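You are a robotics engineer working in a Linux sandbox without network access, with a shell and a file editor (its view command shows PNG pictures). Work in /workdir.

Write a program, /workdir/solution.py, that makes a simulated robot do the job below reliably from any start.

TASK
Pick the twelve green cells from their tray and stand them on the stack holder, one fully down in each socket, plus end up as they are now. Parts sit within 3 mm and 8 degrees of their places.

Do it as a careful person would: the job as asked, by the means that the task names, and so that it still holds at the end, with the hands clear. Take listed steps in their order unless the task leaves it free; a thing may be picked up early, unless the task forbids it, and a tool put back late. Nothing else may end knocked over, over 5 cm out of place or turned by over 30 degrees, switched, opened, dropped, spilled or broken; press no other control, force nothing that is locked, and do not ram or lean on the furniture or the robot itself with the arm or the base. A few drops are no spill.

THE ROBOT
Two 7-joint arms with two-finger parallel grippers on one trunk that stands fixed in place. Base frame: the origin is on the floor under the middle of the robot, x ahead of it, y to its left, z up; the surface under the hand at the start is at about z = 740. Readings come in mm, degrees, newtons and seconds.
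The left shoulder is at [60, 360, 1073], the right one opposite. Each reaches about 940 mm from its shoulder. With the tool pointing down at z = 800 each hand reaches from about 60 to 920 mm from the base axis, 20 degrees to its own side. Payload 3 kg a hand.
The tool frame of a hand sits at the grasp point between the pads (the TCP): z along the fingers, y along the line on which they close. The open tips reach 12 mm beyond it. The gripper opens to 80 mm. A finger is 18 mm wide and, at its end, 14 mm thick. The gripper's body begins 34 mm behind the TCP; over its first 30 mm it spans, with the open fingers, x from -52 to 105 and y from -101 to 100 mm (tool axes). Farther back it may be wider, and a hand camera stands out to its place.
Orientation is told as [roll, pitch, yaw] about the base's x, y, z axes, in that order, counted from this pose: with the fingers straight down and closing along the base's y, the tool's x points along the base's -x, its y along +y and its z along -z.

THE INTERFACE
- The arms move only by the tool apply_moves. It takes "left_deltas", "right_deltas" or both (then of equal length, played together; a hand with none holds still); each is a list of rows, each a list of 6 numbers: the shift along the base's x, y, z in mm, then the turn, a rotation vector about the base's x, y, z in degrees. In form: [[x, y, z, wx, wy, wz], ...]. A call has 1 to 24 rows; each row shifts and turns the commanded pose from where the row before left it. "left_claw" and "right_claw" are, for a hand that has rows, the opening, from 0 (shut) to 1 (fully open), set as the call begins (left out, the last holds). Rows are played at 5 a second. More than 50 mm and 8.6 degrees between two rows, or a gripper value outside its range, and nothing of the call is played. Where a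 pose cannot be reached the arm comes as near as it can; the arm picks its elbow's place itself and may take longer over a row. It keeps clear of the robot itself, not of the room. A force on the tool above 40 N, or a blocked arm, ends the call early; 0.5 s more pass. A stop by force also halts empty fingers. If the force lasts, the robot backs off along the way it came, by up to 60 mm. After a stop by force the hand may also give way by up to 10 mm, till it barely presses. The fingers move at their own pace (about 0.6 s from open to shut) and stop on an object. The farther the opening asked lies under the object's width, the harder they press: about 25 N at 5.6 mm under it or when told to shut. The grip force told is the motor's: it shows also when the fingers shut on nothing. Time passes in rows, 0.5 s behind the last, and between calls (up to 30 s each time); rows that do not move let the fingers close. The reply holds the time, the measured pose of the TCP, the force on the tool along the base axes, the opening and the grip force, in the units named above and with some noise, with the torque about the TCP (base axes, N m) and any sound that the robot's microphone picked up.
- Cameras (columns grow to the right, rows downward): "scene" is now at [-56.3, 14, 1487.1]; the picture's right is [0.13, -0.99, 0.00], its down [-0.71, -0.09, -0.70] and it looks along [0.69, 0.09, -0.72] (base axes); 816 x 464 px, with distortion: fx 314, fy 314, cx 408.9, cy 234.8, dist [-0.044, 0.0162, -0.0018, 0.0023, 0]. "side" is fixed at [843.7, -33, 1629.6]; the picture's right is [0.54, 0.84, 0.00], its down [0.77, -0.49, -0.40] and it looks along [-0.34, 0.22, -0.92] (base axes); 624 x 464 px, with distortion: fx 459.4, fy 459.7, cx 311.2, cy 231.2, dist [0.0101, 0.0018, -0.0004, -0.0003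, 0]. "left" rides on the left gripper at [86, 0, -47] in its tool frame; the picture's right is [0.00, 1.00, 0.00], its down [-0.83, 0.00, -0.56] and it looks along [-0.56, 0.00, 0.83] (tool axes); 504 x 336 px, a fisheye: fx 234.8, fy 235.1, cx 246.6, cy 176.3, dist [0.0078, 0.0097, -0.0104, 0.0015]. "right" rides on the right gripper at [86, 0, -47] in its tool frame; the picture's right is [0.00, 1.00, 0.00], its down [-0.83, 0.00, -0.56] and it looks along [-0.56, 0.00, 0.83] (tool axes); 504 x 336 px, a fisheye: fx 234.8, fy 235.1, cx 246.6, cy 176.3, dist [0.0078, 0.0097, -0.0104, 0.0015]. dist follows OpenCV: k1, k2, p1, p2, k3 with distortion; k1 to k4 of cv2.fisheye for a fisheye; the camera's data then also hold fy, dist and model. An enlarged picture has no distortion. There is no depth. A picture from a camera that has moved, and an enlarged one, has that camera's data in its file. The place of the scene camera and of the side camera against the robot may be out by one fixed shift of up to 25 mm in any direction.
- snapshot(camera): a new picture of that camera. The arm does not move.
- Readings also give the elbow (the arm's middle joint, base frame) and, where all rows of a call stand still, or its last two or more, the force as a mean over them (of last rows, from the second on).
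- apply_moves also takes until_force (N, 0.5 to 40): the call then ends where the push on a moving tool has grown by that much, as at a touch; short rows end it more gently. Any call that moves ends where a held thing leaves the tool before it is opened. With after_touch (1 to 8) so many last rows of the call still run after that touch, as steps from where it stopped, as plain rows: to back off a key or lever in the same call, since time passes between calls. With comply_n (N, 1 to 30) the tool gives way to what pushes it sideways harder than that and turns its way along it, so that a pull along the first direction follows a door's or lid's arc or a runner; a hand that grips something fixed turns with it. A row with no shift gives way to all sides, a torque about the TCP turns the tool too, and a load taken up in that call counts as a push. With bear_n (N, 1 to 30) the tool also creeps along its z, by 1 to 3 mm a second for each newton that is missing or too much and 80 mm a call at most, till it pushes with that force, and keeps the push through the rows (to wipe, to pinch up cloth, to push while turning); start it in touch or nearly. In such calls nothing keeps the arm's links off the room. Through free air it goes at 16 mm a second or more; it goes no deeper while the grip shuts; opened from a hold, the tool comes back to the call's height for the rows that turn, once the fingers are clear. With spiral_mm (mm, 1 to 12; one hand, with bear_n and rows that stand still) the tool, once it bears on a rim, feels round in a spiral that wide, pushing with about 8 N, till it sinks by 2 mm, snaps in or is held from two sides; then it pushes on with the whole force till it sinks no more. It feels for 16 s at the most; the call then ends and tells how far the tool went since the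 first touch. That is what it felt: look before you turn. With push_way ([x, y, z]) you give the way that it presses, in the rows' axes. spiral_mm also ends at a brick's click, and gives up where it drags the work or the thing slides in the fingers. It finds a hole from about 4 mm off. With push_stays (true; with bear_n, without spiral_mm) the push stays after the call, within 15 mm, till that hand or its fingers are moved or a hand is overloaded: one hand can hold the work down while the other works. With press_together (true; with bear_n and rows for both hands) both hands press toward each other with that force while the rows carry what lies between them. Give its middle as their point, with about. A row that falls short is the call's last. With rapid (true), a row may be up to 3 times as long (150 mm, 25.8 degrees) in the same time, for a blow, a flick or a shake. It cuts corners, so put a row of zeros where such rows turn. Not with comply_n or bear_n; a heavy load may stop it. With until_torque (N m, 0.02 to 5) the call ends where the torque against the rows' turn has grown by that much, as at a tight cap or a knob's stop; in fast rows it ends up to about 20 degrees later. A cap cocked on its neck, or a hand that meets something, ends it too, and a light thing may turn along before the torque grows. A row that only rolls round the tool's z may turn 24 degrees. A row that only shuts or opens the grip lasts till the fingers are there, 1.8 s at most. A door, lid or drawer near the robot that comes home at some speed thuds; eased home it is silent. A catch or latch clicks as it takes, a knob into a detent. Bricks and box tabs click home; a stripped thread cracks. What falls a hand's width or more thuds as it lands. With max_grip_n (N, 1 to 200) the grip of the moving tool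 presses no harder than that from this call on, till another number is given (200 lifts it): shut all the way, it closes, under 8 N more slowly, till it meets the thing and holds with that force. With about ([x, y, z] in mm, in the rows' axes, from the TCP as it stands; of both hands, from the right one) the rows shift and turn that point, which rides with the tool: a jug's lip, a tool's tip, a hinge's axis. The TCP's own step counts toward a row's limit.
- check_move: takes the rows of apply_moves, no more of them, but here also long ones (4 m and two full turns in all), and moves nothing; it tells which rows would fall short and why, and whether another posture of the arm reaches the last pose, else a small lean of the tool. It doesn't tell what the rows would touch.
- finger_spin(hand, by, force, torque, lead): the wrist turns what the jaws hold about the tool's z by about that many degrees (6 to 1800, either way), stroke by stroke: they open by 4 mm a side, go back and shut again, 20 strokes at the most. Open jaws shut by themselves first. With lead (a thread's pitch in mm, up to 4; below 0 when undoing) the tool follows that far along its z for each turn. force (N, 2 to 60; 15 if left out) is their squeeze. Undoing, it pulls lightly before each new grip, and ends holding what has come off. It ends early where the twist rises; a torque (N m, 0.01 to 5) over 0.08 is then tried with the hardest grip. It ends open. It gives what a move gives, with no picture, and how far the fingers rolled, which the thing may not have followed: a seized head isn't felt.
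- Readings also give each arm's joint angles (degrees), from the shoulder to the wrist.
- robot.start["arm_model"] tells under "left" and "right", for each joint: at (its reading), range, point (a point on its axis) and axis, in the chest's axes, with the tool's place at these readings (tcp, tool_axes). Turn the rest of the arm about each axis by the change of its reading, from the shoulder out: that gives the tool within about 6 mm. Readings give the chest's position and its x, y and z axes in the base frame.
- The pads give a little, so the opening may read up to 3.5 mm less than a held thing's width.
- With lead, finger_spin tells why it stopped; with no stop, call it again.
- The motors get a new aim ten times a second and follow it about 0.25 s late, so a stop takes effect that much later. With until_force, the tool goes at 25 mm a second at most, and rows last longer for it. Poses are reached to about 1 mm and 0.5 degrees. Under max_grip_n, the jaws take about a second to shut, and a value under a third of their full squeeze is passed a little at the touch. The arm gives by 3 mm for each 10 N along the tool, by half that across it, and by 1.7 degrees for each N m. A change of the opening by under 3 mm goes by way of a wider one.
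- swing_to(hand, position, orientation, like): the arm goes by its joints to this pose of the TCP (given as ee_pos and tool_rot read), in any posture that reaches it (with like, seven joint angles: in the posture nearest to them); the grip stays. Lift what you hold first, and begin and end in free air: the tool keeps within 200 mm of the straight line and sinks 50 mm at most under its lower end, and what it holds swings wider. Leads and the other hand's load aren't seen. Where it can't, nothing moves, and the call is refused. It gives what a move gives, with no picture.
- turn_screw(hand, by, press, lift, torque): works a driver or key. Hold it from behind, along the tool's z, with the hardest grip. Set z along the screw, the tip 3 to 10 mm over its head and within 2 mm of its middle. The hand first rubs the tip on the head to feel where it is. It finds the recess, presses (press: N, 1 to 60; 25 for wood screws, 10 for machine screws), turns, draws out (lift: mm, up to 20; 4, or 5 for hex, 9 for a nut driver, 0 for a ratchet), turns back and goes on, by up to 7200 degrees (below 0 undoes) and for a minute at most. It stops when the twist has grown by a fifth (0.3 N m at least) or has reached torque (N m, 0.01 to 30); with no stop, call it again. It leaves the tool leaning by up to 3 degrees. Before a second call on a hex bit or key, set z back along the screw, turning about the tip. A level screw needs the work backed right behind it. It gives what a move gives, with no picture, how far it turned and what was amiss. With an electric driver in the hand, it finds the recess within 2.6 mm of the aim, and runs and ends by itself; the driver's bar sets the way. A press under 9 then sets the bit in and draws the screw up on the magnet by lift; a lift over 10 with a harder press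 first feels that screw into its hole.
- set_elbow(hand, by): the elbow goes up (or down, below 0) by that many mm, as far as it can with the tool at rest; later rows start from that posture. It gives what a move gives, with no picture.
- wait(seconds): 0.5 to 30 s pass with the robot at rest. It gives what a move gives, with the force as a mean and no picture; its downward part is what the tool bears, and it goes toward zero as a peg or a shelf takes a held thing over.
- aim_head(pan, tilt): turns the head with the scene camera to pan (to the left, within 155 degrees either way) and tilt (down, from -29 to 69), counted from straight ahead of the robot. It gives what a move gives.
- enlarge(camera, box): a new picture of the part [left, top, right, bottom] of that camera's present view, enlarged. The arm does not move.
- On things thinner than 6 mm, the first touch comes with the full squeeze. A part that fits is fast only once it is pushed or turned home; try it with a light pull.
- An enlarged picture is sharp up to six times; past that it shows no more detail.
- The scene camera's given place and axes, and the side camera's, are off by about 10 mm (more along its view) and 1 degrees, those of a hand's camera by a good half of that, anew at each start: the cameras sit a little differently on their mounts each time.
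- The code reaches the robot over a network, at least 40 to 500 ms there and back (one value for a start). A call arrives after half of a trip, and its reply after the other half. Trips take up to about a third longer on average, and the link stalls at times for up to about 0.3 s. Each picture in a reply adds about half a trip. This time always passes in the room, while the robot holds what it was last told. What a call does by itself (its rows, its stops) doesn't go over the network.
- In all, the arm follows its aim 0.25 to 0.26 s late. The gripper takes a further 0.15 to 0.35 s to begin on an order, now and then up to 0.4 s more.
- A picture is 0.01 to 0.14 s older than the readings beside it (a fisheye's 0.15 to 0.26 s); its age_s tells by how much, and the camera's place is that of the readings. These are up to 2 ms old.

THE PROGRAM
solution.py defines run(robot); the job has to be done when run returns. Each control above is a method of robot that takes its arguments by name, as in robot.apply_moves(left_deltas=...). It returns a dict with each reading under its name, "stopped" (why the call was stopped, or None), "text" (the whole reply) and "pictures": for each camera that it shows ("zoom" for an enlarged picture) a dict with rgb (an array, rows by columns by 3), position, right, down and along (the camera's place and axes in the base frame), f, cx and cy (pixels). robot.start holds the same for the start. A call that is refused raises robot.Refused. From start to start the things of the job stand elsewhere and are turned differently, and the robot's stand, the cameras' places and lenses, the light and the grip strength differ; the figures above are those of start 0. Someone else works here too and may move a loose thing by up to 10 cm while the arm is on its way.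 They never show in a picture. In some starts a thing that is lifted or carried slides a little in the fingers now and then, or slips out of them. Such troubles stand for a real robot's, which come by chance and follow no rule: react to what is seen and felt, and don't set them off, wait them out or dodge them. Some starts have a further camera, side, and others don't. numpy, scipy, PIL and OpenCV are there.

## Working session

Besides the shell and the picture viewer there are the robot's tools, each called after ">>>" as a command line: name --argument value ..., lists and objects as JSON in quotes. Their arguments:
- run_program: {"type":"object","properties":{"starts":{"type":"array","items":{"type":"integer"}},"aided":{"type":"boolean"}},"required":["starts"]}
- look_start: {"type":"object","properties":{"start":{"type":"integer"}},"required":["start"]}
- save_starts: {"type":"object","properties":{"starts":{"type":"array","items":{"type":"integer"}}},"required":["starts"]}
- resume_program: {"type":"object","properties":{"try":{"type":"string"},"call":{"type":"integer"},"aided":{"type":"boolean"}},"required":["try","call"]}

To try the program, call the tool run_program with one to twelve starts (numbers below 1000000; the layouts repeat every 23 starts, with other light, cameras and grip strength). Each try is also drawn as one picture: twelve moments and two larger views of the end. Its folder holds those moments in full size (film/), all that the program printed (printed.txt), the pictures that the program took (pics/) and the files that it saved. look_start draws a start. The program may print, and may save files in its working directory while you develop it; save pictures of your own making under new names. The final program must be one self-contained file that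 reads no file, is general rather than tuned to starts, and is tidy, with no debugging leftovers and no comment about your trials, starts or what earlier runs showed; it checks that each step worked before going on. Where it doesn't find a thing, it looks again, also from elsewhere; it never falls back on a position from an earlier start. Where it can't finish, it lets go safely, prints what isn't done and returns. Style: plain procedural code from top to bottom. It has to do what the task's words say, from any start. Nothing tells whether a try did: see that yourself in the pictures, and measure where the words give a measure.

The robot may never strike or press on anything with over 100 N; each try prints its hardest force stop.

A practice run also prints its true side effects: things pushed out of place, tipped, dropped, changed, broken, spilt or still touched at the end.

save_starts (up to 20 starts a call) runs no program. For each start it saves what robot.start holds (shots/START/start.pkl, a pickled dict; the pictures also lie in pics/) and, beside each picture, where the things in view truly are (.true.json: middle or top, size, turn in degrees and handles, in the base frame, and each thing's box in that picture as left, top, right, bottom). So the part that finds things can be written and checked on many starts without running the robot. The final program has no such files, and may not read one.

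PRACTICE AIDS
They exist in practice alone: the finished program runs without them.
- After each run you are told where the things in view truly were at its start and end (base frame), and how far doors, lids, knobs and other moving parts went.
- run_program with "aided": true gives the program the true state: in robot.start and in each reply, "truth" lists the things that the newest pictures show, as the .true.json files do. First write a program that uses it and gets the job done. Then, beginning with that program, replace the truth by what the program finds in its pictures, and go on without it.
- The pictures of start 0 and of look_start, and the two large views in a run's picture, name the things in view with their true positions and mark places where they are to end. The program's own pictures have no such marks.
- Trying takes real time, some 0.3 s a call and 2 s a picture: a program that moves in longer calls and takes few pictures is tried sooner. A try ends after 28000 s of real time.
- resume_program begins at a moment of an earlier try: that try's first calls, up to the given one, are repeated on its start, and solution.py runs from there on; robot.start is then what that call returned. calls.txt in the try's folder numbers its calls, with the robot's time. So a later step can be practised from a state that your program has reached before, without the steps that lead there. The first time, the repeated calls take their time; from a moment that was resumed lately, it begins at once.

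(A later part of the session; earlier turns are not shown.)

```bash
cd /workdir && cat src/d_cells.py src/e_fit.py src/g_move.py
```

```text
# ---------------------------------------------------------------- seeing the cells

def make_cell(top, axis=UP):
    """A cell: the middle of its plus end, and the unit vector from minus to plus."""
    return SimpleNamespace(top=np.array(top, float), axis=np.array(axis, float), tries=0)


def middle_of(cell):
    return cell.top - cell.axis * CELL_LENGTH / 2


def turned_round(cell):
    return make_cell(cell.top - CELL_LENGTH * cell.axis, -cell.axis)


def is_standing(cell):
    return cell.axis[2] > 0.9


def cross_axes(axis):
    first = unit(np.cross(axis, UP if abs(axis[2]) < 0.7 else heading(0)))
    return first, np.cross(axis, first)


def circle_ways(axis, count):
    """Unit vectors all round an axis."""
    return heading(np.arange(count) * 360 / count)[:, :2] @ np.array(cross_axes(axis))


def outline_mask(view, cells, margin):
    """The pixels that these cells cover."""
    mask = np.zeros(view.light.shape, np.uint8)
    for cell in cells:
        pixels = project(view, around_cell(cell, margin)).clip(-2000, 2000).round().astype(np.int32)
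        cv2.fillConvexPoly(mask, cv2.convexHull(pixels), 1)
    return mask


def find_rings(view, middle, half, step):
    """Middles of the white rings that show at one height around a place, the clearest first."""
    grid = level_grid(middle, half, step, middle[2])
    image = sample(view, view.white, grid, outside=0.0)
    rises = []
    for way in heading(np.arange(12) * 30.0) / step:
        ring, beyond = (cv2.warpAffine(image, np.float32([[1, 0, -r * way[1]], [0, 1, -r * way[0]]]),
                                       image.shape) for r in (8.0, 10.8))
        rises.append(np.clip(ring - beyond, -0.3, 0.4))
    score = np.mean(rises, 0) - 0.5 * np.std(rises, 0)
    peaks = (score == cv2.dilate(score, np.ones((int(15 / step) | 1,) * 2))) & (score > 0.08)
    return grid[peaks][np.argsort(-score[peaks])]


def is_plus_end(view, top):
    """Whether a ring is that of a standing cell: white, not green inside, and either
    on top of a green side or, where that does not show, very distinct or round."""
    ways = heading(np.arange(16) * 22.5)
    inside, inner, outer, beyond = (sample(view, view.white, top + r * ways, -1)
                                    for r in (5.8, 7.6, 8.4, 11.3))
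    ring = np.maximum(inner, outer)
    rise = np.percentile(ring - beyond, 25)
    near_side = heading(bearing(view.eye - top) + np.array([-25.0, 0.0, 25.0]))
    flank = top + CELL_RADIUS * near_side[:, None] - np.linspace(14, 42, 5)[:, None] * UP
    return (np.percentile(ring, 20) > -0.05 and sample(view, view.lime, top + 5 * ways, 1).mean() < 0.4
            and (rise > 0.06 and sample(view, view.lime, flank, 0).mean() > 0.6
                 or rise > 0.22 and np.median(ring - inside) > 0.17
                 or min(ring - beyond) > 0.25 and np.ptp(ring) < 0.25))


def find_standing(view, z):
    """Standing cells with their tops at about the height z."""
    cells = []
    for top in find_rings(view, np.r_[view.eye[:2], z], round(min(1.5 * (view.eye[2] - z), 360)), 1.0):
        if (in_clear_view(view, top, 54) and all(gap(top, cell.top) > 16 for cell in cells)
                and is_plus_end(view, top)):
            cells.append(make_cell(top))
    return cells


def with_plus_end_found(view, cell):
    """The cell with its ends the right way round: the plus end has a darker band."""
    toward = unit(np.cross(np.cross(cell.axis, view.eye - cell.top), cell.axis))
    side = np.cross(cell.axis, toward)
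    ways = unit(toward + np.linspace(-0.8, 0.8, 7)[:, None] * side)
    turned = turned_round(cell)

    def darkening(end):
        band, body = (np.median(sample(view, view.light, end.top + CELL_RADIUS * ways[:, None]
                                       - np.linspace(*depths, 5)[:, None] * end.axis, 0))
                      for depths in ((2, 4.5), (7.5, 11)))
        return body - band

    print("polarity", round(darkening(cell), 2), round(darkening(turned), 2))  # DEV
    return max(cell, turned, key=darkening)


def lying_pattern(patch, angle):
    """Weights that add up green on a lying cell and take off green around it."""
    along, across = abs(patch @ heading(angle)), abs(patch @ heading(angle + 90))
    inside = np.clip(np.minimum(CELL_LENGTH / 2 - along, CELL_RADIUS - across) / 2 + 0.5, 0, 1)
    around = (along < CELL_LENGTH / 2 + 8) & (across < CELL_RADIUS + 8)
    return ((inside - 0.3 * around * (1 - inside)) / inside.sum()).astype(np.float32)


def find_lying(view, table, standing):
    """Lying cells, found in the green that no standing cell explains; either end may be plus."""
    z = table + CELL_RADIUS
    grid = level_grid(view.eye, round(min(1.5 * (view.eye[2] - z), 440)), 2.0, z)
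    image = sample(view, view.lime * (1 - outline_mask(view, standing, 2.5)), grid, outside=0.0)
    patch = level_grid((0, 0), 46, 2.0, 0)
    angles = np.arange(0, 180, 7.5)
    cells = []
    while cv2.blur(image, (7, 7)).max() > 0.5:
        scores = np.array([cv2.filter2D(image, -1, lying_pattern(patch, a)) for a in angles])
        k, i, j = np.unravel_index(scores.argmax(), scores.shape)
        if scores[k, i, j] < 0.4:
            break
        middle, axis = grid[i, j], heading(angles[k])
        image[(abs((grid - middle) @ axis) < 42)
              & (abs((grid - middle) @ np.cross(UP, axis)) < 13)] = 0
        if in_clear_view(view, middle, 48):
            cells.append(make_cell(middle + axis * CELL_LENGTH / 2, axis))
    return cells


def outline_of(view, cell):
    """Points on a cell's edges in a view, the outward ways there, and which lie on the groove.

    The groove is the dark line inside the white ring; all other points bound the green."""
    toward = view.eye - cell.top
    above = toward @ cell.axis
    toward = toward - above * cell.axis
    facing = CELL_RADIUS / np.linalg.norm(toward)
    toward = unit(toward)
    side = np.cross(cell.axis, toward)
    ways = circle_ways(cell.axis, 40)
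    near = ways @ toward - min(facing, 1)
    flanks = np.repeat(unit(facing * toward + np.array([side, -side])), 14, 0)
    parts = [(ways[(near < -0.1) & (above > 25)], GROOVE_RADIUS, 0.0, 0),
             (ways[near > 0.25], CELL_RADIUS, BEVEL, 1),
             (ways[near > 0.25 if above > -CELL_LENGTH else near < -0.25], CELL_RADIUS, CELL_LENGTH - BEVEL, -1),
             (flanks, CELL_RADIUS, np.tile(np.linspace(8, 61, 14), 2)[:, None], None)]
    points, outward = [], []
    for ways, radius, depth, end in parts:
        points.append(cell.top - depth * cell.axis + radius * ways)
        tangent = cell.axis if end is None else np.cross(cell.axis, ways)
        normal = unit(np.cross(tangent, points[-1] - view.eye))
        outward.append(normal * np.sign(np.sum(normal * (end * cell.axis if end else ways), 1))[:, None])
    return np.vstack(points), np.vstack(outward), np.repeat(range(4), [len(p) for p in points])


def fit_cell(views, cell, stiffness, reaches=(3.0, 1.5, 1.0)):
    """Fit a cell's pose to its edges, and tell what share of them was found there.

    stiffness is a 6 x 6 matrix that holds the shift of the top, and the turn, near the guess.
    A seventh unknown takes up the blur, which makes the green seem wider or narrower."""
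    stiffness = np.pad(stiffness, (0, 1)) + np.diag([0] * 6 + [10])
    fitted, total = cell, np.zeros(7)
    for reach in reaches:
        slopes, offsets, count = [], [], 0
        for view in views:
            points, outward, parts = outline_of(view, fitted)
            green = parts > 0
            points = points + total[6] * outward * green[:, None]
            count += len(points)
            for part, cue in ((~green, -view.grey), (green, view.chroma)):
                offset, found = edge_offsets(view, cue, points[part], outward[part], reach, 0.06)
                lever = np.radians(np.cross(points[part] - fitted.top, outward[part]))
                slopes.append(np.c_[outward[part], lever, green[part]][found])
                offsets.append(offset[found])
        slopes, offsets = np.vstack(slopes), np.concatenate(offsets)
        step = np.zeros(7)
        for scale in np.geomspace(reach, reach / 5, 6):
            weight = 1 / (1 + ((slopes @ step - offsets) / scale) ** 2)
            step = np.linalg.solve((slopes.T * weight) @ slopes + stiffness,
                                   (slopes.T * weight) @ offsets - stiffness @ total)
        total += step
        fitted = make_cell(cell.top + total[:3],
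                           Rotation.from_rotvec(total[3:6], degrees=True).apply(cell.axis))
    fitted.blur=total[6]
    return fitted, np.sum(abs(slopes @ step - offsets) < 0.5) / count


def best_fit(views, guesses, stiffness):
    """Fit from several guesses; a later guess must do clearly better than an earlier one."""
    best = (guesses[0], 0.0)
    for guess in guesses:
        cell, share = fit_cell(views, guess, stiffness)
        if share > best[1] + 0.04:
            best = (cell, share)
        if share > 0.85:
            break
    return best


# ---------------------------------------------------------------- moving

def measured_pose(job, hand):
    pose = np.r_[job.state[hand + "_ee_pos"], job.state[hand + "_tool_rot"]]
    pose[5] += 360 * round((job.aim[hand][5] - pose[5]) / 360)
    return pose


def shifted(pose, shift):
    return np.r_[pose[:3] + shift, pose[3:]]


def at_height(pose, z):
    return np.r_[pose[:2], z, pose[3:]]


def backed_off(pose, distance):
    return shifted(pose, -distance * tool_axes(pose[3:])[:, 2])


def rows_between(start, goal, step, turn=8.0):
    change = goal - start
    count = int(max(np.linalg.norm(change[:3]) / step, abs(change[3:]).sum() / turn)) + 1
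    way = np.linspace(start, goal, count + 1)
    turns = Rotation.from_euler("xyz", way[:, 3:], degrees=True)
    return np.c_[np.diff(way[:, :3], axis=0), (turns[1:] * turns[:-1].inv()).as_rotvec(degrees=True)]


def play(job, hand, rows, goal=None, opening=None, **options):
    """Play rows that lead to goal, if that is known. Tells whether they ran to their end."""
    if opening is not None:
        options[hand + "_claw"] = opening / FULL_OPENING
    for first in range(0, len(rows), 24):
        options[hand + "_deltas"] = rows[first:first + 24].tolist()
        job.state = job.robot.apply_moves(**options)
        if job.state["stopped"]:
            break
    if goal is not None and not job.state["stopped"]:
        job.aim[hand] = goal
        if abs(measured_pose(job, hand) - goal).max() < 6:
            return True
    job.aim[hand] = measured_pose(job, hand)
    return goal is None and not job.state["stopped"]


def move(job, hand, *way, opening=None):
    """Go through free air along straight lines and come to rest."""
    rows = []
    for start, goal in zip([job.aim[hand], *way], way):
        rows += [rows_between(start, goal, 40.0), np.zeros((1, 6))]
    return play(job, hand, np.vstack(rows + [np.zeros((1, 6))]), way[-1], opening)


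def feel(job, hand, *way, slow=False, force=4.0):
    """Go along straight lines, the last of them slowly if asked, and stop at a touch."""
    steps = [45.0] * (len(way) - 1) + [1.5 if slow else 45.0]
    rows = [rows_between(*leg) for leg in zip([job.aim[hand], *way], way, steps)]
    return play(job, hand, np.vstack(rows + [np.zeros((1, 6))]), way[-1], until_force=force)


def correct(job, hand, tolerance):
    """Take up what the joints' friction has left of the last move."""
    goal = job.aim[hand]
    for _ in range(2):
        if np.linalg.norm((measured_pose(job, hand) - goal)[:3]) > tolerance:
            job.aim[hand] = measured_pose(job, hand)
            feel(job, hand, goal)


def set_opening(job, hand, opening):
    """Open or shut the fingers at rest, and tell how wide they then stand."""
    play(job, hand, np.zeros((4, 6)), job.aim[hand], opening)
    return job.state[hand + "_width"]


def is_holding(job, hand):
    return job.state[hand + "_width"] > 12 and job.state[hand + "_finger_force"] > 3


def route(job, hand, goal):
    """The way to a pose: up clear of the cells first, and drawn in to turn if it is far out."""
    def drawn_in(pose):
        arm = (pose[:3] - shoulder(job, hand)) * [1, 1, 0]
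        return shifted(pose, unit(arm) * np.clip(np.linalg.norm(arm), 480, 740) - arm)

    here, way = job.aim[hand], []
    if here[2] < job.table + 125:
        here = at_height(here, job.table + CARRY_HEIGHT)
        way.append(here)
    if not all(in_reach(job, hand, pose) for pose in np.linspace(here, goal, 12)[1:-1]):
        way += [drawn_in(here), drawn_in(goal)]
    return way + [goal]


def use_hand(job, hand):
    """Get the other hand out of this one's way."""
    if job.active != hand:
        park(job, other_hand(hand))
        job.active = hand


def travel(job, hand, goal, opening=None):
    use_hand(job, hand)
    return move(job, hand, *route(job, hand, goal), opening=opening)


def park(job, hand):
    move(job, hand, *route(job, hand, np.array([400, 540 * SIDE[hand], job.table + 260, 0, 0, 0])))


def other_hand(hand):
    return "left" if hand == "right" else "right"


# ---------------------------------------------------------------- reach and room

def shoulder(job, hand):
    return job.state["chest position"] + np.array([60.0, 360.0 * SIDE[hand], 0.0])


def outward_yaw(job, hand, point):
    """The yaw at which the hand's camera is on the side of the shoulder."""
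    return bearing(point[:3] - shoulder(job, hand))


def in_reach(job, hand, pose, spare=0.0):
    """A quick test of the arm's length and of the wrist's range."""
    arm = pose[:3] - shoulder(job, hand)
    fingers = tool_axes(pose[3:])[:, 2]
    aside = np.cross(fingers, unit(np.cross(UP, arm)))
    wrist = np.linalg.norm(arm - WRIST_BACK * fingers - WRIST_ASIDE * unit(aside))
    twist = (bearing(arm) - pose[5]) * SIDE[hand]
    return WRIST_REACH[0] + spare < wrist < WRIST_REACH[1] - spare and -105 < twist < 197


def can_follow(job, hand, goal, *further):
    """Ask the robot whether the arm gets to goal, and on from there along straight lines."""
    way = route(job, hand, goal) + list(further)
    rows = [rows_between(start, end, 300.0, 45.0) for start, end in zip([job.aim[hand], *way], way)]
    reply = job.robot.check_move(**{hand + "_deltas": np.vstack(rows)[:24].tolist()})
    return "every row is in reach" in reply["text"]


def box_face(x, y, z, step):
    """Points that fill a box, given by its spans."""
    spans = [np.linspace(low, high, int((high - low) / step) + 2 if high > low else 1)
             for low, high in (x, y, z)]
    return np.stack(np.meshgrid(*spans), -1).reshape(-1, 3)


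def hand_points(opening):
    """Points on those faces of the open hand that come near things, in the tool's axes."""
    finger = np.vstack([box_face((-9, 9), (0, 14 + flare), (z, z), 7) + [0, opening / 2, 0]
                        for z, flare in ((TIP, 0), (0, 0), (-12, 4), (-23, 16))])
    return np.vstack([finger, finger * [1, -1, 1],
                      box_face((-32, 32), (-101, 101), (-34, -34), 12),
                      box_face((-52, 105), (-28, 28), (-34, -34), 12),
                      box_face((-52, -52), (-28, 28), (-200, -46), 14),
                      box_face((-32, -32), (-101, 101), (-100, -46), 14)])


def distance_to_cells(points, cells):
    """For each cell, how near these points come to it."""
    tops = np.array([cell.top for cell in cells]).reshape(-1, 1, 3)
    axes = np.array([cell.axis for cell in cells]).reshape(-1, 1, 3)
    along = np.sum((points - tops) * axes, -1)
    across = np.linalg.norm(points - tops - along[..., None] * axes, axis=-1) - CELL_RADIUS
    beyond = abs(along + CELL_LENGTH / 2) - CELL_LENGTH / 2
    return np.hypot(np.maximum(across, 0), np.maximum(beyond, 0)).min(1, initial=99)


def free_radius(job, points):
    """How far around these places the table has been seen bare."""
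    index = (points[..., :2] - job.floor[0, 0, :2]) / FLOOR_STEP
    return map_coordinates(job.free, np.moveaxis(index, -1, 0), order=1)


def room_for_hand(job, pose, opening, taken=None):
    """How near the hand comes to other cells, and to whatever may lie where the table isn't bare."""
    points = pose[:3] + hand_points(opening) @ tool_axes(pose[3:]).T
    points = points[points[:, 2] < job.table + 105]
    others = [cell for cell in job.cells + seated_cells(job) if cell is not taken]
    to_things = np.maximum(points[:, 2] - job.table - HOLDER_HEIGHT - 2, free_radius(job, points))
    return min(distance_to_cells(points, others).min(initial=99), to_things.min(initial=99))
```

```bash
cd /workdir && cat src/h_look.py src/j_take.py
```

```text
# ---------------------------------------------------------------- looking about

def view_from(job, hand, picture):
    pose = measured_pose(job, hand)
    return place_camera(make_view(picture, hand, pose[:3], pose[3:]), job.mount[hand])


def snapshot(job, hand):
    return view_from(job, hand, job.robot.snapshot(camera=hand)["pictures"][hand])


def close_up(job, hand, points):
    """An enlarged view of these points of the room."""
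    lens, pose = job.lens[hand], measured_pose(job, hand)
    lens.tcp, lens.axes = pose[:3], tool_axes(pose[3:])
    pixels = project(place_camera(lens, job.mount[hand]), points)
    size = np.array(lens.light.shape[::-1])
    half = np.clip(np.ptp(pixels, axis=0).max() / 2, 42, 125)
    middle = np.clip((pixels.min(0) + pixels.max(0)) / 2, half, size - half)
    box = np.r_[middle - half, middle + half].astype(int).tolist()
    return view_from(job, hand, job.robot.enlarge(camera=hand, box=box)["pictures"]["zoom"])


def around_cell(cell, margin):
    ring = circle_ways(cell.axis, 16) * (CELL_RADIUS + margin)
    return np.vstack([cell.top + cell.axis * margin + ring,
                      cell.top - cell.axis * (CELL_LENGTH + margin) + ring])


def looking_pose(job, hand, target, yaw, pitch, distance, slant):
    """The pose whose camera has target at this distance, slant degrees off the fingers' way."""
    sight = np.array([-np.sin(np.radians(slant)), 0, np.cos(np.radians(slant))])
    return np.r_[target[:3] - tool_axes([0, pitch, yaw]) @ (job.mount[hand][0] + distance * sight),
                 0, pitch, yaw]


def survey_poses(job):
    """Hands and poses that see the table strip by strip; the later ones see it from other sides."""
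    for height, yaw, lines in ((230, 0, (-180, 180)), (200, 80, (-260, 0, 260)),
                               (300, 0, (-520, 520)), (200, -80, (-100, 100))):
        for y in lines:
            hand = "left" if y > 0 else "right"
            for x in (460, 645, 830):
                pose = np.array([x, y, job.table + height, 0, 0, -SIDE[hand] * yaw])
                while not in_reach(job, hand, pose, 5) and pose[0] > x - 100:
                    pose[0] -= 10
                if in_reach(job, hand, pose):
                    yield hand, pose


def find_holder(job):
    """Look for the holder in the first pictures, and then all over the table."""
    def first_views():
        yield from job.lens.values()
        for hand, pose in survey_poses(job):
            travel(job, hand, pose)
            yield snapshot(job, hand)

    for view in first_views():
        score, holder = match_holder(view, view.eye - 150 * view.axes[:, 0], 360, 2.0,
                                     job.table + HOLDER_HEIGHT, np.arange(0, 360, 10))
        if score > 0.68:
            job.holder = holder
            job.inserter = min(SIDE, key=lambda hand: gap(holder, shoulder(job, hand)))
            if calibrate(job, job.inserter, False):
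                job.table = job.holder[2] - HOLDER_HEIGHT
                return True
    return False


def calibrate(job, hand, holder_known):
    """Learn the camera's true mount, and the holder's pose, from views of the empty sockets."""
    outward, own = outward_yaw(job, hand, job.holder), -SIDE[hand]
    poses = [looking_pose(job, hand, job.holder, outward + own * turn, *rest) for turn, *rest in (
        (-70, 0, 240, 25), (0, 22, 165, 30), (0, 0, 175, 42), (90, 0, 170, 25), (170, 22, 190, 35),
        (-30, -12, 290, 42), (0, -20, 300, 38), (30, -12, 290, 42))]
    views = []
    for pose in [pose for pose in poses if in_reach(job, hand, pose, 5)][:3 if holder_known else 5]:
        travel(job, hand, pose, opening=OPEN_TO_TAKE)
        view = close_up(job, hand, job.holder[:3] + 62 * circle_ways(UP, 8))
        score, view.holder = match_holder(view, job.holder, 90, 1.0, job.holder[2],
                                          job.holder[3] + np.arange(-6, 7, 3))
        if score > 0.45:
            views.append(view)
    if len(views) < (1 if holder_known else 3):
        return False
    guess = job.holder if holder_known else views[0].holder
    mount, holder, agreeing = fit_mount(views, job.mount[hand], guess, holder_known)
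    print("calibrated", hand, len(views), mount[0].round(2), holder.round(2), round(agreeing, 2))  # DEV
    if agreeing > 0.4:
        job.mount[hand], job.holder = mount, holder
    return agreeing > 0.4


def seated_tops(job):
    return socket_places(job.holder) + (CELL_LENGTH - SOCKET_DEPTH) * UP


def seated_cells(job):
    return [make_cell(top) for top in seated_tops(job)[job.seated]]


def look(job, hand, held=None):
    """Take a picture and bring the loose cells and the bare table up to date from it."""
    view = snapshot(job, hand)
    known = seated_cells(job) + ([] if held is None else [cell_in_room(job, hand, held)])
    hidden = outline_mask(view, known, 3.0)
    found = [cell for cell in find_standing(view, job.table + CELL_LENGTH)
             if sample(view, hidden, cell.top[None]) < 0.5]
    unclear = [cell for cell in job.cells
               if not in_clear_view(view, cell.top, 45) or sample(view, hidden, cell.top[None]) > 0.5]
    found += find_lying(view, job.table, known + found + list(filter(is_standing, unclear)))
    kept = []
    for cell in job.cells:
        same = [new for new in found if gap(middle_of(new), middle_of(cell)) < 16]
        if same:
            same[0].tries = cell.tries
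        elif any(cell is other for other in unclear):
            kept.append(cell)
    job.cells = kept + found
    job.floor[..., 2] = job.table
    covered = outline_mask(view, known + job.cells, 4.0)
    seen = in_clear_view(view, job.floor) & (sample(view, covered, job.floor) < 0.5)
    job.bare[seen] = sample(view, view.bare, job.floor[seen]) > 0.5
    for cell in found:
        line = cell.top - np.outer(np.linspace(0, CELL_LENGTH, 9), cell.axis)
        job.bare[gap(job.floor[:, :, None], line).min(2) < CELL_RADIUS + 9] = 1
    job.free = distance_transform_edt(cv2.medianBlur(job.bare, 3)) * FLOOR_STEP
    return view


def check_sockets(job):
    """See which sockets hold a cell that is fully down."""
    hand, tops = job.inserter, seated_tops(job)
    travel(job, hand, looking_pose(job, hand, tops.mean(0), filling_yaw(job), 0, 150, 36))
    view = close_up(job, hand, tops.mean(0) + 58 * circle_ways(UP, 8))
    rings = find_rings(view, tops.mean(0), 60, 0.5)
    job.seated = np.array([any(gap(ring, top) < 2.5 for ring in rings) for top in tops])
    return view


# ---------------------------------------------------------------- taking a cell

def cell_in_room(job, hand, held):
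    """Where a cell is that is given in the tool's axes."""
    pose = measured_pose(job, hand)
    axes = tool_axes(pose[3:])
    return make_cell(pose[:3] + axes @ held.top, axes @ held.axis)


def cell_in_hand(job, hand, cell):
    pose = measured_pose(job, hand)
    axes = tool_axes(pose[3:])
    return make_cell((cell.top - pose[:3]) @ axes, cell.axis @ axes)


def filling_yaw(job):
    """The yaw that puts the camera over the rows that are filled first."""
    return (job.holder[3] + 180) % 360 - 180


def grip_pose(cell, yaw, pitch, depth, beyond):
    """The pose that has the cell's axis, depth below its top, so far beyond the TCP."""
    place = cell.top - depth * cell.axis - beyond * tool_axes([0, pitch, yaw])[:, 2]
    return np.r_[place, 0, pitch, yaw]


def is_direct(job, cell):
    """Whether the inserting hand can take this cell from straight above."""
    pose = grip_pose(cell, outward_yaw(job, job.inserter, cell.top), 0, TOP_GRIP, TIP)
    return is_standing(cell) and in_reach(job, job.inserter, pose, 12)


def hand_for(job, cell):
    if is_direct(job, cell):
        return job.inserter
    return min(SIDE, key=lambda hand: gap(cell.top, shoulder(job, hand)))


def gap_to_lying(job, point):
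    """How far a place is from the nearest lying cell that is still being tried."""
    return min((gap(point, middle_of(cell)) for cell in job.cells if not is_standing(cell)), default=1e3)


def grip_options(job, hand, cell):
    """Ways to take a cell: cost, pose, opening and what to do with the cell next."""
    outward, own = outward_yaw(job, hand, cell.top), -SIDE[hand]
    yaws = outward + own * np.arange(-100, 190, 10.0)
    if is_direct(job, cell) and gap_to_lying(job, cell.top) > ELBOW_ROOM:
        for yaw in yaws:
            pose = grip_pose(cell, yaw, 0, TOP_GRIP, TIP)
            yield abs(yaw - filling_yaw(job)) / 30, pose, OPEN_TO_TAKE, "insert"
    elif is_standing(cell):
        for yaw in yaws:
            yield abs(yaw - outward) / 30, grip_pose(cell, yaw, 0, 20, TIP), OPEN_TO_TAKE, "stand"
        for turn in range(140, 200, 10):
            for lean, beyond in ((10, 0), (20, 0), (28, 0), (35, 0), (35, 6), (42, 0), (42, 6)):
                pose = grip_pose(cell, outward + own * turn, lean, 11, beyond)
                yield 4 + lean / 4 + beyond + abs(turn - 180) / 20, pose, OPEN_TO_TAKE, "stand"
    else:
        for quarter in range(-5, 6):
            yaw = bearing(cell.axis) + 90 * quarter
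            if quarter % 4 == 2:
                yield 0, grip_pose(cell, yaw, -17, 13, 7.4), OPEN_TO_TAKE, "stand"
            for pitch, beyond in ((0, 5), (15, 7), (30, 8.5)):
                if quarter % 2:
                    yield 30 + pitch / 5, grip_pose(cell, yaw, pitch, CELL_LENGTH / 2, beyond), 79, "lay"
                    continue
                for depth in (32, 16, 48):
                    pose = grip_pose(cell, yaw, pitch, depth, beyond)
                    yield 20 + pitch / 5 + abs(depth - 32) / 8, pose, OPEN_TO_TAKE - 4, "lay"


def choose_grip(job, hand, cell, uses):
    """The best grip that the arm reaches and that has room, or None."""
    ranked = []
    for cost, pose, opening, use in grip_options(job, hand, cell):
        if use in uses and in_reach(job, hand, pose):
            room = room_for_hand(job, pose, opening, cell)
            if room > 2.5:
                cost += 10 * (not in_reach(job, hand, pose, 8)) - min(room, 15)
                ranked.append(SimpleNamespace(cost=cost, pose=pose, opening=opening, use=use))
    for grip in sorted(ranked, key=lambda grip: grip.cost)[:8]:
        use_hand(job, hand)
        if can_follow(job, hand, hover_pose(job, grip.pose), grip.pose):
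            return grip
    return None


def hover_pose(job, pose):
    drop = -tool_axes(pose[3:])[2, 2]
    return backed_off(pose, (job.table + CARRY_HEIGHT - 15 - pose[2]) / drop)


def nearest_cell(job, point, within):
    near = [cell for cell in job.cells if gap(middle_of(cell), point) < within]
    return min(near, key=lambda cell: gap(middle_of(cell), point), default=None)


def forget(job, cell):
    job.cells = [other for other in job.cells if other is not cell]


def study_lying(job, hand, cell):
    """Find a lying cell's exact place, its height and its plus end from a close view."""
    view = close_up(job, hand, around_cell(cell, 12))
    sight = (view.eye - middle_of(cell)) / (view.eye[2] - middle_of(cell)[2])
    guesses = [make_cell(cell.top + rise * sight, cell.axis) for rise in (0, 6, 24, 30)]
    seen, share = best_fit([view], guesses + [turned_round(guess) for guess in guesses],
                           np.diag([0.05, 0.05, 2, 1, 1, 0.01]))
    seen = with_plus_end_found(view, seen)
    print("lying", seen.top.round(1), seen.axis.round(2), round(share, 2))  # DEV
    cell.top, cell.axis = seen.top, seen.axis
    return view


def take(job, hand, cell):
    """Look again and grip a cell. Gives it in the tool's axes and the grip's use, or None."""
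    uses = ("insert", "stand", "lay")
    grip = choose_grip(job, hand, cell, uses)
    if grip is None:
        print("no grip", hand, cell.top.round(), cell.axis.round(1))  # DEV
        return None
    travel(job, hand, hover_pose(job, grip.pose), opening=grip.opening)
    overview = look(job, hand)
    cell = nearest_cell(job, middle_of(cell), 40)
    if cell is None or hand_for(job, cell) != hand:
        print("not there", hand)  # DEV
        return None
    if not is_standing(cell):
        overview = study_lying(job, hand, cell)
    grip = choose_grip(job, hand, cell, uses)
    if grip is None:
        print("no grip after look", hand, cell.top.round(), cell.axis.round(1))  # DEV
        return None
    move(job, hand, *route(job, hand, hover_pose(job, grip.pose)), backed_off(grip.pose, 28),
         opening=grip.opening)
    view = close_up(job, hand, around_cell(cell, 8))
    sight = (overview.eye - cell.top) / (overview.eye[2] - cell.top[2])
    guesses = [make_cell(cell.top + rise * sight, cell.axis) for rise in (0, 4, 8)]
    seen, share = best_fit([overview, view], guesses, np.diag([0.05] * 3 + [50] * 3))
    print("take", hand, grip.use, cell.top.round(1), "fit", (seen.top - cell.top).round(1), round(share, 2), grip.pose[3:].round())  # DEV
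    if share < 0.45:
        return None
    pose = shifted(grip.pose, seen.top - cell.top)
    if feel(job, hand, backed_off(pose, 22), pose):
        correct(job, hand, 1.3)
        set_opening(job, hand, 0)
    if not is_holding(job, hand):
        print("  missed", job.state["stopped"], (measured_pose(job, hand) - pose).round(1))  # DEV
        set_opening(job, hand, grip.opening)
        feel(job, hand, backed_off(job.aim[hand], 30))
        return None
    held = cell_in_hand(job, hand, seen)
    held.top[1] -= middle_of(held)[1]
    forget(job, cell)
    return held, grip.use


def measure_held(job, hand, held):
    """See how the cell sits in the fingers now, as it may have slid; None if it is gone."""
    if not is_holding(job, hand):
        return None
    guess = cell_in_room(job, hand, held)
    view = close_up(job, hand, around_cell(guess, 10))
    guesses = [make_cell(guess.top - slide * UP,
                         Rotation.from_rotvec(tilt * view.axes[:, 1], degrees=True).apply(guess.axis))
               for tilt in (0, -6, 6, -12, 12) for slide in (0, 3, 6, 9, -3)]
    seen, share = best_fit([view], guesses, np.diag([0.05] * 6))
    new = cell_in_hand(job, hand, seen)
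    print("held", held.top.round(1), "change", (new.top - held.top).round(1), np.degrees(new.axis - held.axis).round(1), round(share, 2))  # DEV
    return new if share > 0.55 else held
```

```bash
cd /workdir && cat src/k_put.py src/m_run.py devwrap.py rep.py
```

```text
# ---------------------------------------------------------------- putting a cell down

def pose_for(held, middle, axis, angles):
    """The pose, turned about as angles, that brings the held cell's middle and axis there."""
    axes = tool_axes(angles)
    hinge = np.cross(axes @ held.axis, axis)
    turn = hinge * np.arccos(np.clip(axes @ held.axis @ axis, -1, 1)) / (np.linalg.norm(hinge) + 1e-9)
    axes = Rotation.from_rotvec(turn).as_matrix() @ axes
    new = Rotation.from_matrix(axes @ TOOL_DOWN).as_euler("xyz", degrees=True)
    new[2] += 360 * round((angles[2] - new[2]) / 360)
    return np.r_[middle - axes @ middle_of(held), new]


def tips_height(pose):
    """Height of the lowest corner of the fingertips round a cell."""
    return (pose[:3] + box_face((-9, 9), (-23, 23), (TIP, TIP), 50) @ tool_axes(pose[3:]).T)[:, 2].min()


def spot_options(job, hand, held, use):
    """Poses that stand or lay the held cell on bare table, the best first, with the cell's axis."""
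    here = job.aim[hand]
    spots = job.floor[::4, ::4].reshape(-1, 3)
    room = free_radius(job, spots)
    for cell in job.cells:
        needed = CELL_RADIUS if is_standing(cell) else ELBOW_ROOM - 20
        room = np.minimum(room, gap(spots, middle_of(cell)) - needed)
    distance = gap(spots, shoulder(job, job.inserter if use == "stand" else hand))
    costs = (gap(spots, here) / 25 + gap(spots, job.holder) / 50 + 30 * (distance > 760)
             - np.minimum(room, 50 if use == "stand" else ELBOW_ROOM))
    twist = here[5] - outward_yaw(job, hand, here)
    lean = np.degrees(np.arctan2(held.axis[0], -held.axis[2]))
    for index in np.argsort(costs):
        if room[index] < 30 or distance[index] < 350:
            continue
        spot, outward = spots[index], outward_yaw(job, hand, spots[index])
        if use == "lay":
            angles = np.array([0, here[4], outward + twist])
            axis = unit(tool_axes(angles) @ held.axis * [1, 1, 0])
            yield pose_for(held, spot + CELL_RADIUS * UP, axis, angles), axis
        else:
            for turn in (0, -15, 15) if lean > 55 else (twist,):
                yield pose_for(held, spot + CELL_LENGTH / 2 * UP, UP, [0, lean, outward + turn]), UP


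def over_spot(job, hand, pose):
    """The pose high over a spot from which the hand, tilted as it is now, sees that spot."""
    return np.r_[pose[:2], job.table + CARRY_HEIGHT, job.aim[hand][3:5], pose[5]]


def choose_spot(job, hand, held, use, opening):
    asked = 0
    for pose, axis in spot_options(job, hand, held, use):
        if in_reach(job, hand, pose, 25) and room_for_hand(job, pose, opening) > 12:
            over = over_spot(job, hand, pose)
            if can_follow(job, hand, over, at_height(pose, over[2]), pose):
                return pose, axis
            asked += 1
            if asked > 25:
                break
    return None


def let_go(job, hand, opening):
    set_opening(job, hand, opening)
    away = backed_off(job.aim[hand], 24)
    move(job, hand, away, at_height(away, max(away[2], job.table + CARRY_HEIGHT)))


def put_on_table(job, hand, held, use):
    """Stand or lay the held cell on a free spot. Tells whether that worked."""
    opening = min(job.state[hand + "_width"] + 16, FULL_OPENING)
    for _ in range(5):
        spot = choose_spot(job, hand, held, use, opening) if is_holding(job, hand) else None
        if spot is None:
            return False
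        pose, axis = spot
        middle = pose[:3] + tool_axes(pose[3:]) @ middle_of(held)
        if not travel(job, hand, over_spot(job, hand, pose)):
            continue
        look(job, hand, held)
        if (room_for_hand(job, pose, opening) < 8 or free_radius(job, middle[None]) < 20
                or nearest_cell(job, middle, 34) is not None):
            print("  spot not free", middle.round())  # DEV
            continue
        above = at_height(pose, job.table + CARRY_HEIGHT)
        if abs(above - job.aim[hand]).max() > 1:
            move(job, hand, above)
        held = measure_held(job, hand, held)
        if held is None:
            return False
        pose = pose_for(held, middle, axis, pose[3:])
        move(job, hand, at_height(pose, above[2]), shifted(pose, 36 * UP))
        feel(job, hand, shifted(pose, 6 * UP), shifted(pose, -8 * UP), slow=True, force=3.0)
        print("put", use, middle.round(1), pose[3:].round(), "off by", (measured_pose(job, hand) - pose)[:3].round(1))  # DEV
        if is_holding(job, hand) and measured_pose(job, hand)[2] < pose[2] + 7:
            job.cells.append(make_cell(middle + CELL_LENGTH / 2 * axis, axis))
            let_go(job, hand, opening)
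            return True
        job.bare[gap(job.floor, middle) < 20] = 0
        job.free = np.minimum(job.free, gap(job.floor, middle))
    return False


def put_down_anyhow(job, hand):
    """Lower the held cell where the hand is, until it touches, and let go."""
    if is_holding(job, hand):
        feel(job, hand, at_height(job.aim[hand], job.table + TIP), force=3.0)
        let_go(job, hand, min(job.state[hand + "_width"] + 12, FULL_OPENING))


def circling(radius):
    """Rows that swing out to a small circle, go round it and come back."""
    count = int(6 * radius) + 2
    way = np.vstack([np.zeros(3), radius * heading(np.linspace(0, 360, count)), np.zeros(3)])
    return np.c_[np.diff(way, axis=0), np.zeros((count + 1, 3))]


def feel_into_socket(job, hand, held, pose, deepest):
    """From just over the rim, work the cell down to the deepest pose. Tells whether it is in."""
    def is_in():
        return measured_pose(job, hand)[2] < (pose[2] + deepest[2]) / 2

    feel(job, hand, deepest, slow=True, force=3.0)
    tried = "straight"  # DEV
    for radius in (1.5, 2.5):
        if is_holding(job, hand) and not is_in():
            play(job, hand, circling(radius), bear_n=2)
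            tried = radius  # DEV
    if is_holding(job, hand) and not is_in():
        play(job, hand, np.zeros((3, 6)), bear_n=3, spiral_mm=4)
        tried = "spiral"  # DEV
    print("  socket", tried, (measured_pose(job, hand) - pose).round(1), "deepest", round(deepest[2] - pose[2], 1), is_in())  # DEV
    return is_holding(job, hand) and is_in()


def insert(job, hand, held):
    """Put the held cell into the next free socket and let it go. Tells whether that worked."""
    mouths = socket_places(job.holder)
    mouth = mouths[np.flatnonzero(~job.seated)[0]]
    away = sum((unit(mouth - other) for other in mouths[job.seated] if gap(mouth, other) < 24), np.zeros(3))
    away = 3.5 * away / max(np.linalg.norm(away), 0.9)
    middle, angles = mouth + CELL_LENGTH / 2 * UP, np.array([0, 0, filling_yaw(job)])
    sticking_out = CELL_LENGTH - SOCKET_DEPTH
    for _ in range(3):
        pose = pose_for(held, middle, UP, angles)
        travel(job, hand, at_height(shifted(pose, away), job.table + CARRY_HEIGHT))
        held = measure_held(job, hand, held)
        if held is None:
            return False
        pose = pose_for(held, middle, UP, angles)
        depth = min(tips_height(pose) - mouth[2] - sticking_out - 1.0, SOCKET_DEPTH - 2)
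        if depth < 2.5:
            break
        if not feel(job, hand, shifted(pose, away + (sticking_out + 8) * UP),
                    shifted(pose, away + 25 * UP), shifted(pose, 3 * UP)):
            continue
        correct(job, hand, 0.6)
        if feel_into_socket(job, hand, held, pose, shifted(pose, -depth * UP)):
            if measured_pose(job, hand)[2] < pose[2] - depth - 0.5:
                move(job, hand, at_height(job.aim[hand], pose[2] - depth))
            set_opening(job, hand, OPEN_TO_LEAVE)
            return True
        if not is_holding(job, hand):
            return False
    put_on_table(job, hand, held, "stand")
    return False


# ---------------------------------------------------------------- the job

def new_job(robot):
    start = robot.start
    floor = level_grid((600, 0), 700, FLOOR_STEP, TABLE_GUESS)[60:220]
    job = SimpleNamespace(
        robot=robot, state=start, aim={}, lens={}, mount={}, active=None, inserter=None,
        table=TABLE_GUESS, holder=None, seated=np.zeros(len(SOCKETS), bool), cells=[],
        floor=floor, bare=np.zeros(floor.shape[:2], np.uint8), free=np.zeros(floor.shape[:2]))
    for hand in SIDE:
        picture = start["pictures"][hand]
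        job.aim[hand] = np.r_[start[hand + "_ee_pos"], start[hand + "_tool_rot"]]
        to_tool = tool_axes(job.aim[hand][3:]).T
        job.mount[hand] = (to_tool @ (picture["position"] - job.aim[hand][:3]),
                           to_tool @ np.transpose([picture[way] for way in ("right", "down", "along")]))
        job.lens[hand] = view_from(job, hand, picture)
    return job


def next_cell(job):
    """Lying cells come first, then what stands in their way, then the present hand's cells."""
    return min((cell for cell in job.cells if cell.tries < 4), default=None, key=lambda cell: (
        cell.tries, min(gap_to_lying(job, middle_of(cell)), ELBOW_ROOM),
        hand_for(job, cell) != job.active, not is_direct(job, cell), gap(cell.top, job.holder)))


def count_missing(job):
    return np.sum(~job.seated) - len(job.cells)


def search(job, poses):
    """Look from these poses until all cells are accounted for."""
    for hand, pose in poses:
        if count_missing(job) <= 0 and next_cell(job) is not None:
            return
        travel(job, hand, pose, opening=OPEN_TO_TAKE)
        look(job, hand)


def handle(job, cell):
    """Bring one cell a step nearer to its socket. Tells whether that worked."""
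    cell.tries += 1
    hand = hand_for(job, cell)
    taken = take(job, hand, cell)
    if taken is None:
        return False
    held, use = taken
    before = job.seated.sum()
    done = insert(job, hand, held) if use == "insert" else put_on_table(job, hand, held, use)
    if not done:
        print("  not done", job.state["stopped"], job.state[hand + "_width"], job.aim[hand].round())  # DEV
        put_down_anyhow(job, hand)
        for place in (job.aim[hand], cell.top):
            pose = np.r_[place[:2], job.table + 220, 0, 10, outward_yaw(job, hand, place)]
            while not in_reach(job, hand, pose, 10) and gap(pose, shoulder(job, hand)) > 500:
                pose[:3] -= 10 * heading(pose[5])
            search(job, [(hand, pose)])
    if use == "insert":
        check_sockets(job)
        print("seated", job.seated.sum(), "t", job.state["time_s"])  # DEV
    return done and (use != "insert" or job.seated.sum() > before)


def run(robot):
    job = new_job(robot)
    if not find_holder(job):
        print("Not done: the stack holder was not found.")
        return
    calibrate(job, other_hand(job.inserter), True)
    for hand, pose in list(survey_poses(job))[:6]:
        travel(job, hand, pose, opening=OPEN_TO_TAKE)
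        look(job, hand)
    print("cells", len(job.cells), "lying", sum(not is_standing(c) for c in job.cells), "t", job.state["time_s"])  # DEV
    given_up = 0
    for _ in range(90):
        if job.seated.all():
            break
        if count_missing(job) > given_up or next_cell(job) is None:
            print("search", count_missing(job))  # DEV
            search(job, survey_poses(job))
            given_up = max(count_missing(job), 0)
        if next_cell(job) is None:
            break
        if handle(job, next_cell(job)):
            for cell in job.cells:
                cell.tries = 0
    park(job, job.active)
    print("Done." if job.seated.all() else f"Not done: {np.sum(~job.seated)} sockets are empty.")


# ===== development only =====
import pickle, traceback, time as _time
np.set_printoptions(suppress=True, linewidth=200)
class _Log:
    def __init__(s, robot):
        s._r = robot; s.start = robot.start; s.Refused = robot.Refused; s.log = [("start", {}, s._strip(robot.start))]
    def _strip(s, o):
        o = dict(o)
        if o.get("pictures"):
            o["pictures"] = {k: {**p, "rgb": cv2.imencode(".png", np.asarray(p["rgb"]), [cv2.IMWRITE_PNG_COMPRESSION, 1])[1]} for k, p in o["pictures"].items()}
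        return o
    def __getattr__(s, name):
        f = getattr(s._r, name)
        def call(**kw):
            o = f(**kw); s.log.append((name, kw, s._strip(o)))
            if o.get("stopped") and "as much as was asked" not in o["stopped"]: print("   [call %d %s stopped: %s]" % (len(s.log) - 1, name, o["stopped"][:150]))
            if "sound" in o.get("text", "") or "microphone" in o.get("text", ""): print("   [call %d %s]" % (len(s.log) - 1, [l for l in o["text"].split("\n") if "sound" in l or "microphone" in l]))
            return o
        return call
_run = run
_jobs = []
_new_job = new_job
def new_job(robot):
    _jobs.append(_new_job(robot)); return _jobs[-1]
def run(robot):
    import builtins, io
    r = _Log(robot); out = open("dev.txt", "w"); t0 = _time.time()
    global print
    print = lambda *a: (builtins.print("#%d" % (len(r.log) - 1), *a, file=out), out.flush())
    try:
        (globals().get("experiment") or _run)(r)
    except Exception:
        print(traceback.format_exc()); builtins.print(traceback.format_exc())
    finally:
        pickle.dump((_jobs[-1].mount, _jobs[-1].holder, _jobs[-1].bare), open("job.pkl", "wb"))
        pickle.dump(r.log, open("log.pkl", "wb"))
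        builtins.print("calls", len(r.log), "real s", round(_time.time() - t0), "cpu", round(_time.process_time()))
"""short report of runs: python3 rep.py 012 [all]"""
import sys,glob,re,pickle,numpy as np
for d in sorted(glob.glob('/workdir/runs/%s_*'%sys.argv[1]),key=lambda d:int(d.split('start')[1])):
    L=open(d+'/dev.txt').read().split('\n');out=[];k={}
    for l in L:
        w=l.split()
        if len(w)<2: continue
        if w[1]=='socket':
            k[w[2]]=k.get(w[2],0)+1
            if w[-1]=='True' and w[2]!='spiral': continue
        if w[1]=='calibrated' and float(w[-1])>.85: continue
        if w[1]=='seated':
            k['t']=w[-1];k['n']=k.get('n',0)+1
            if int(w[2])==k['n']:continue
            k['n']=int(w[2])
        n=[float(x) for x in re.findall(r'-?\d+\.\d*',l)]
        if w[1]=='take' and n[6]>.65 and max(map(abs,n[3:6]))<2.5 and w[3]!='lay' and n[8]>=0: continue
        if w[1]=='held' and n[-1]>.7 and max(map(abs,n[3:9]))<2.4: continue
        if w[1]=='put' and abs(n[-1])<2 and w[2]=='stand' and n[4]<50: k['put']=k.get('put',0)+1;continue
        if w[1]=='cells' and w[2]=='12' and w[4]=='0':continue
        if w[1]=='polarity' and abs(n[0]-n[1])>.2:continue
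        out.append(re.sub(r'\s+',' ',l).replace('the commanded pose is now the measured one','').replace('stopped in row','row')[:150])
    print('==',d.split('/')[-1],k);print('\n'.join(out[:int(sys.argv[2]) if len(sys.argv)>2 else 16]))
```

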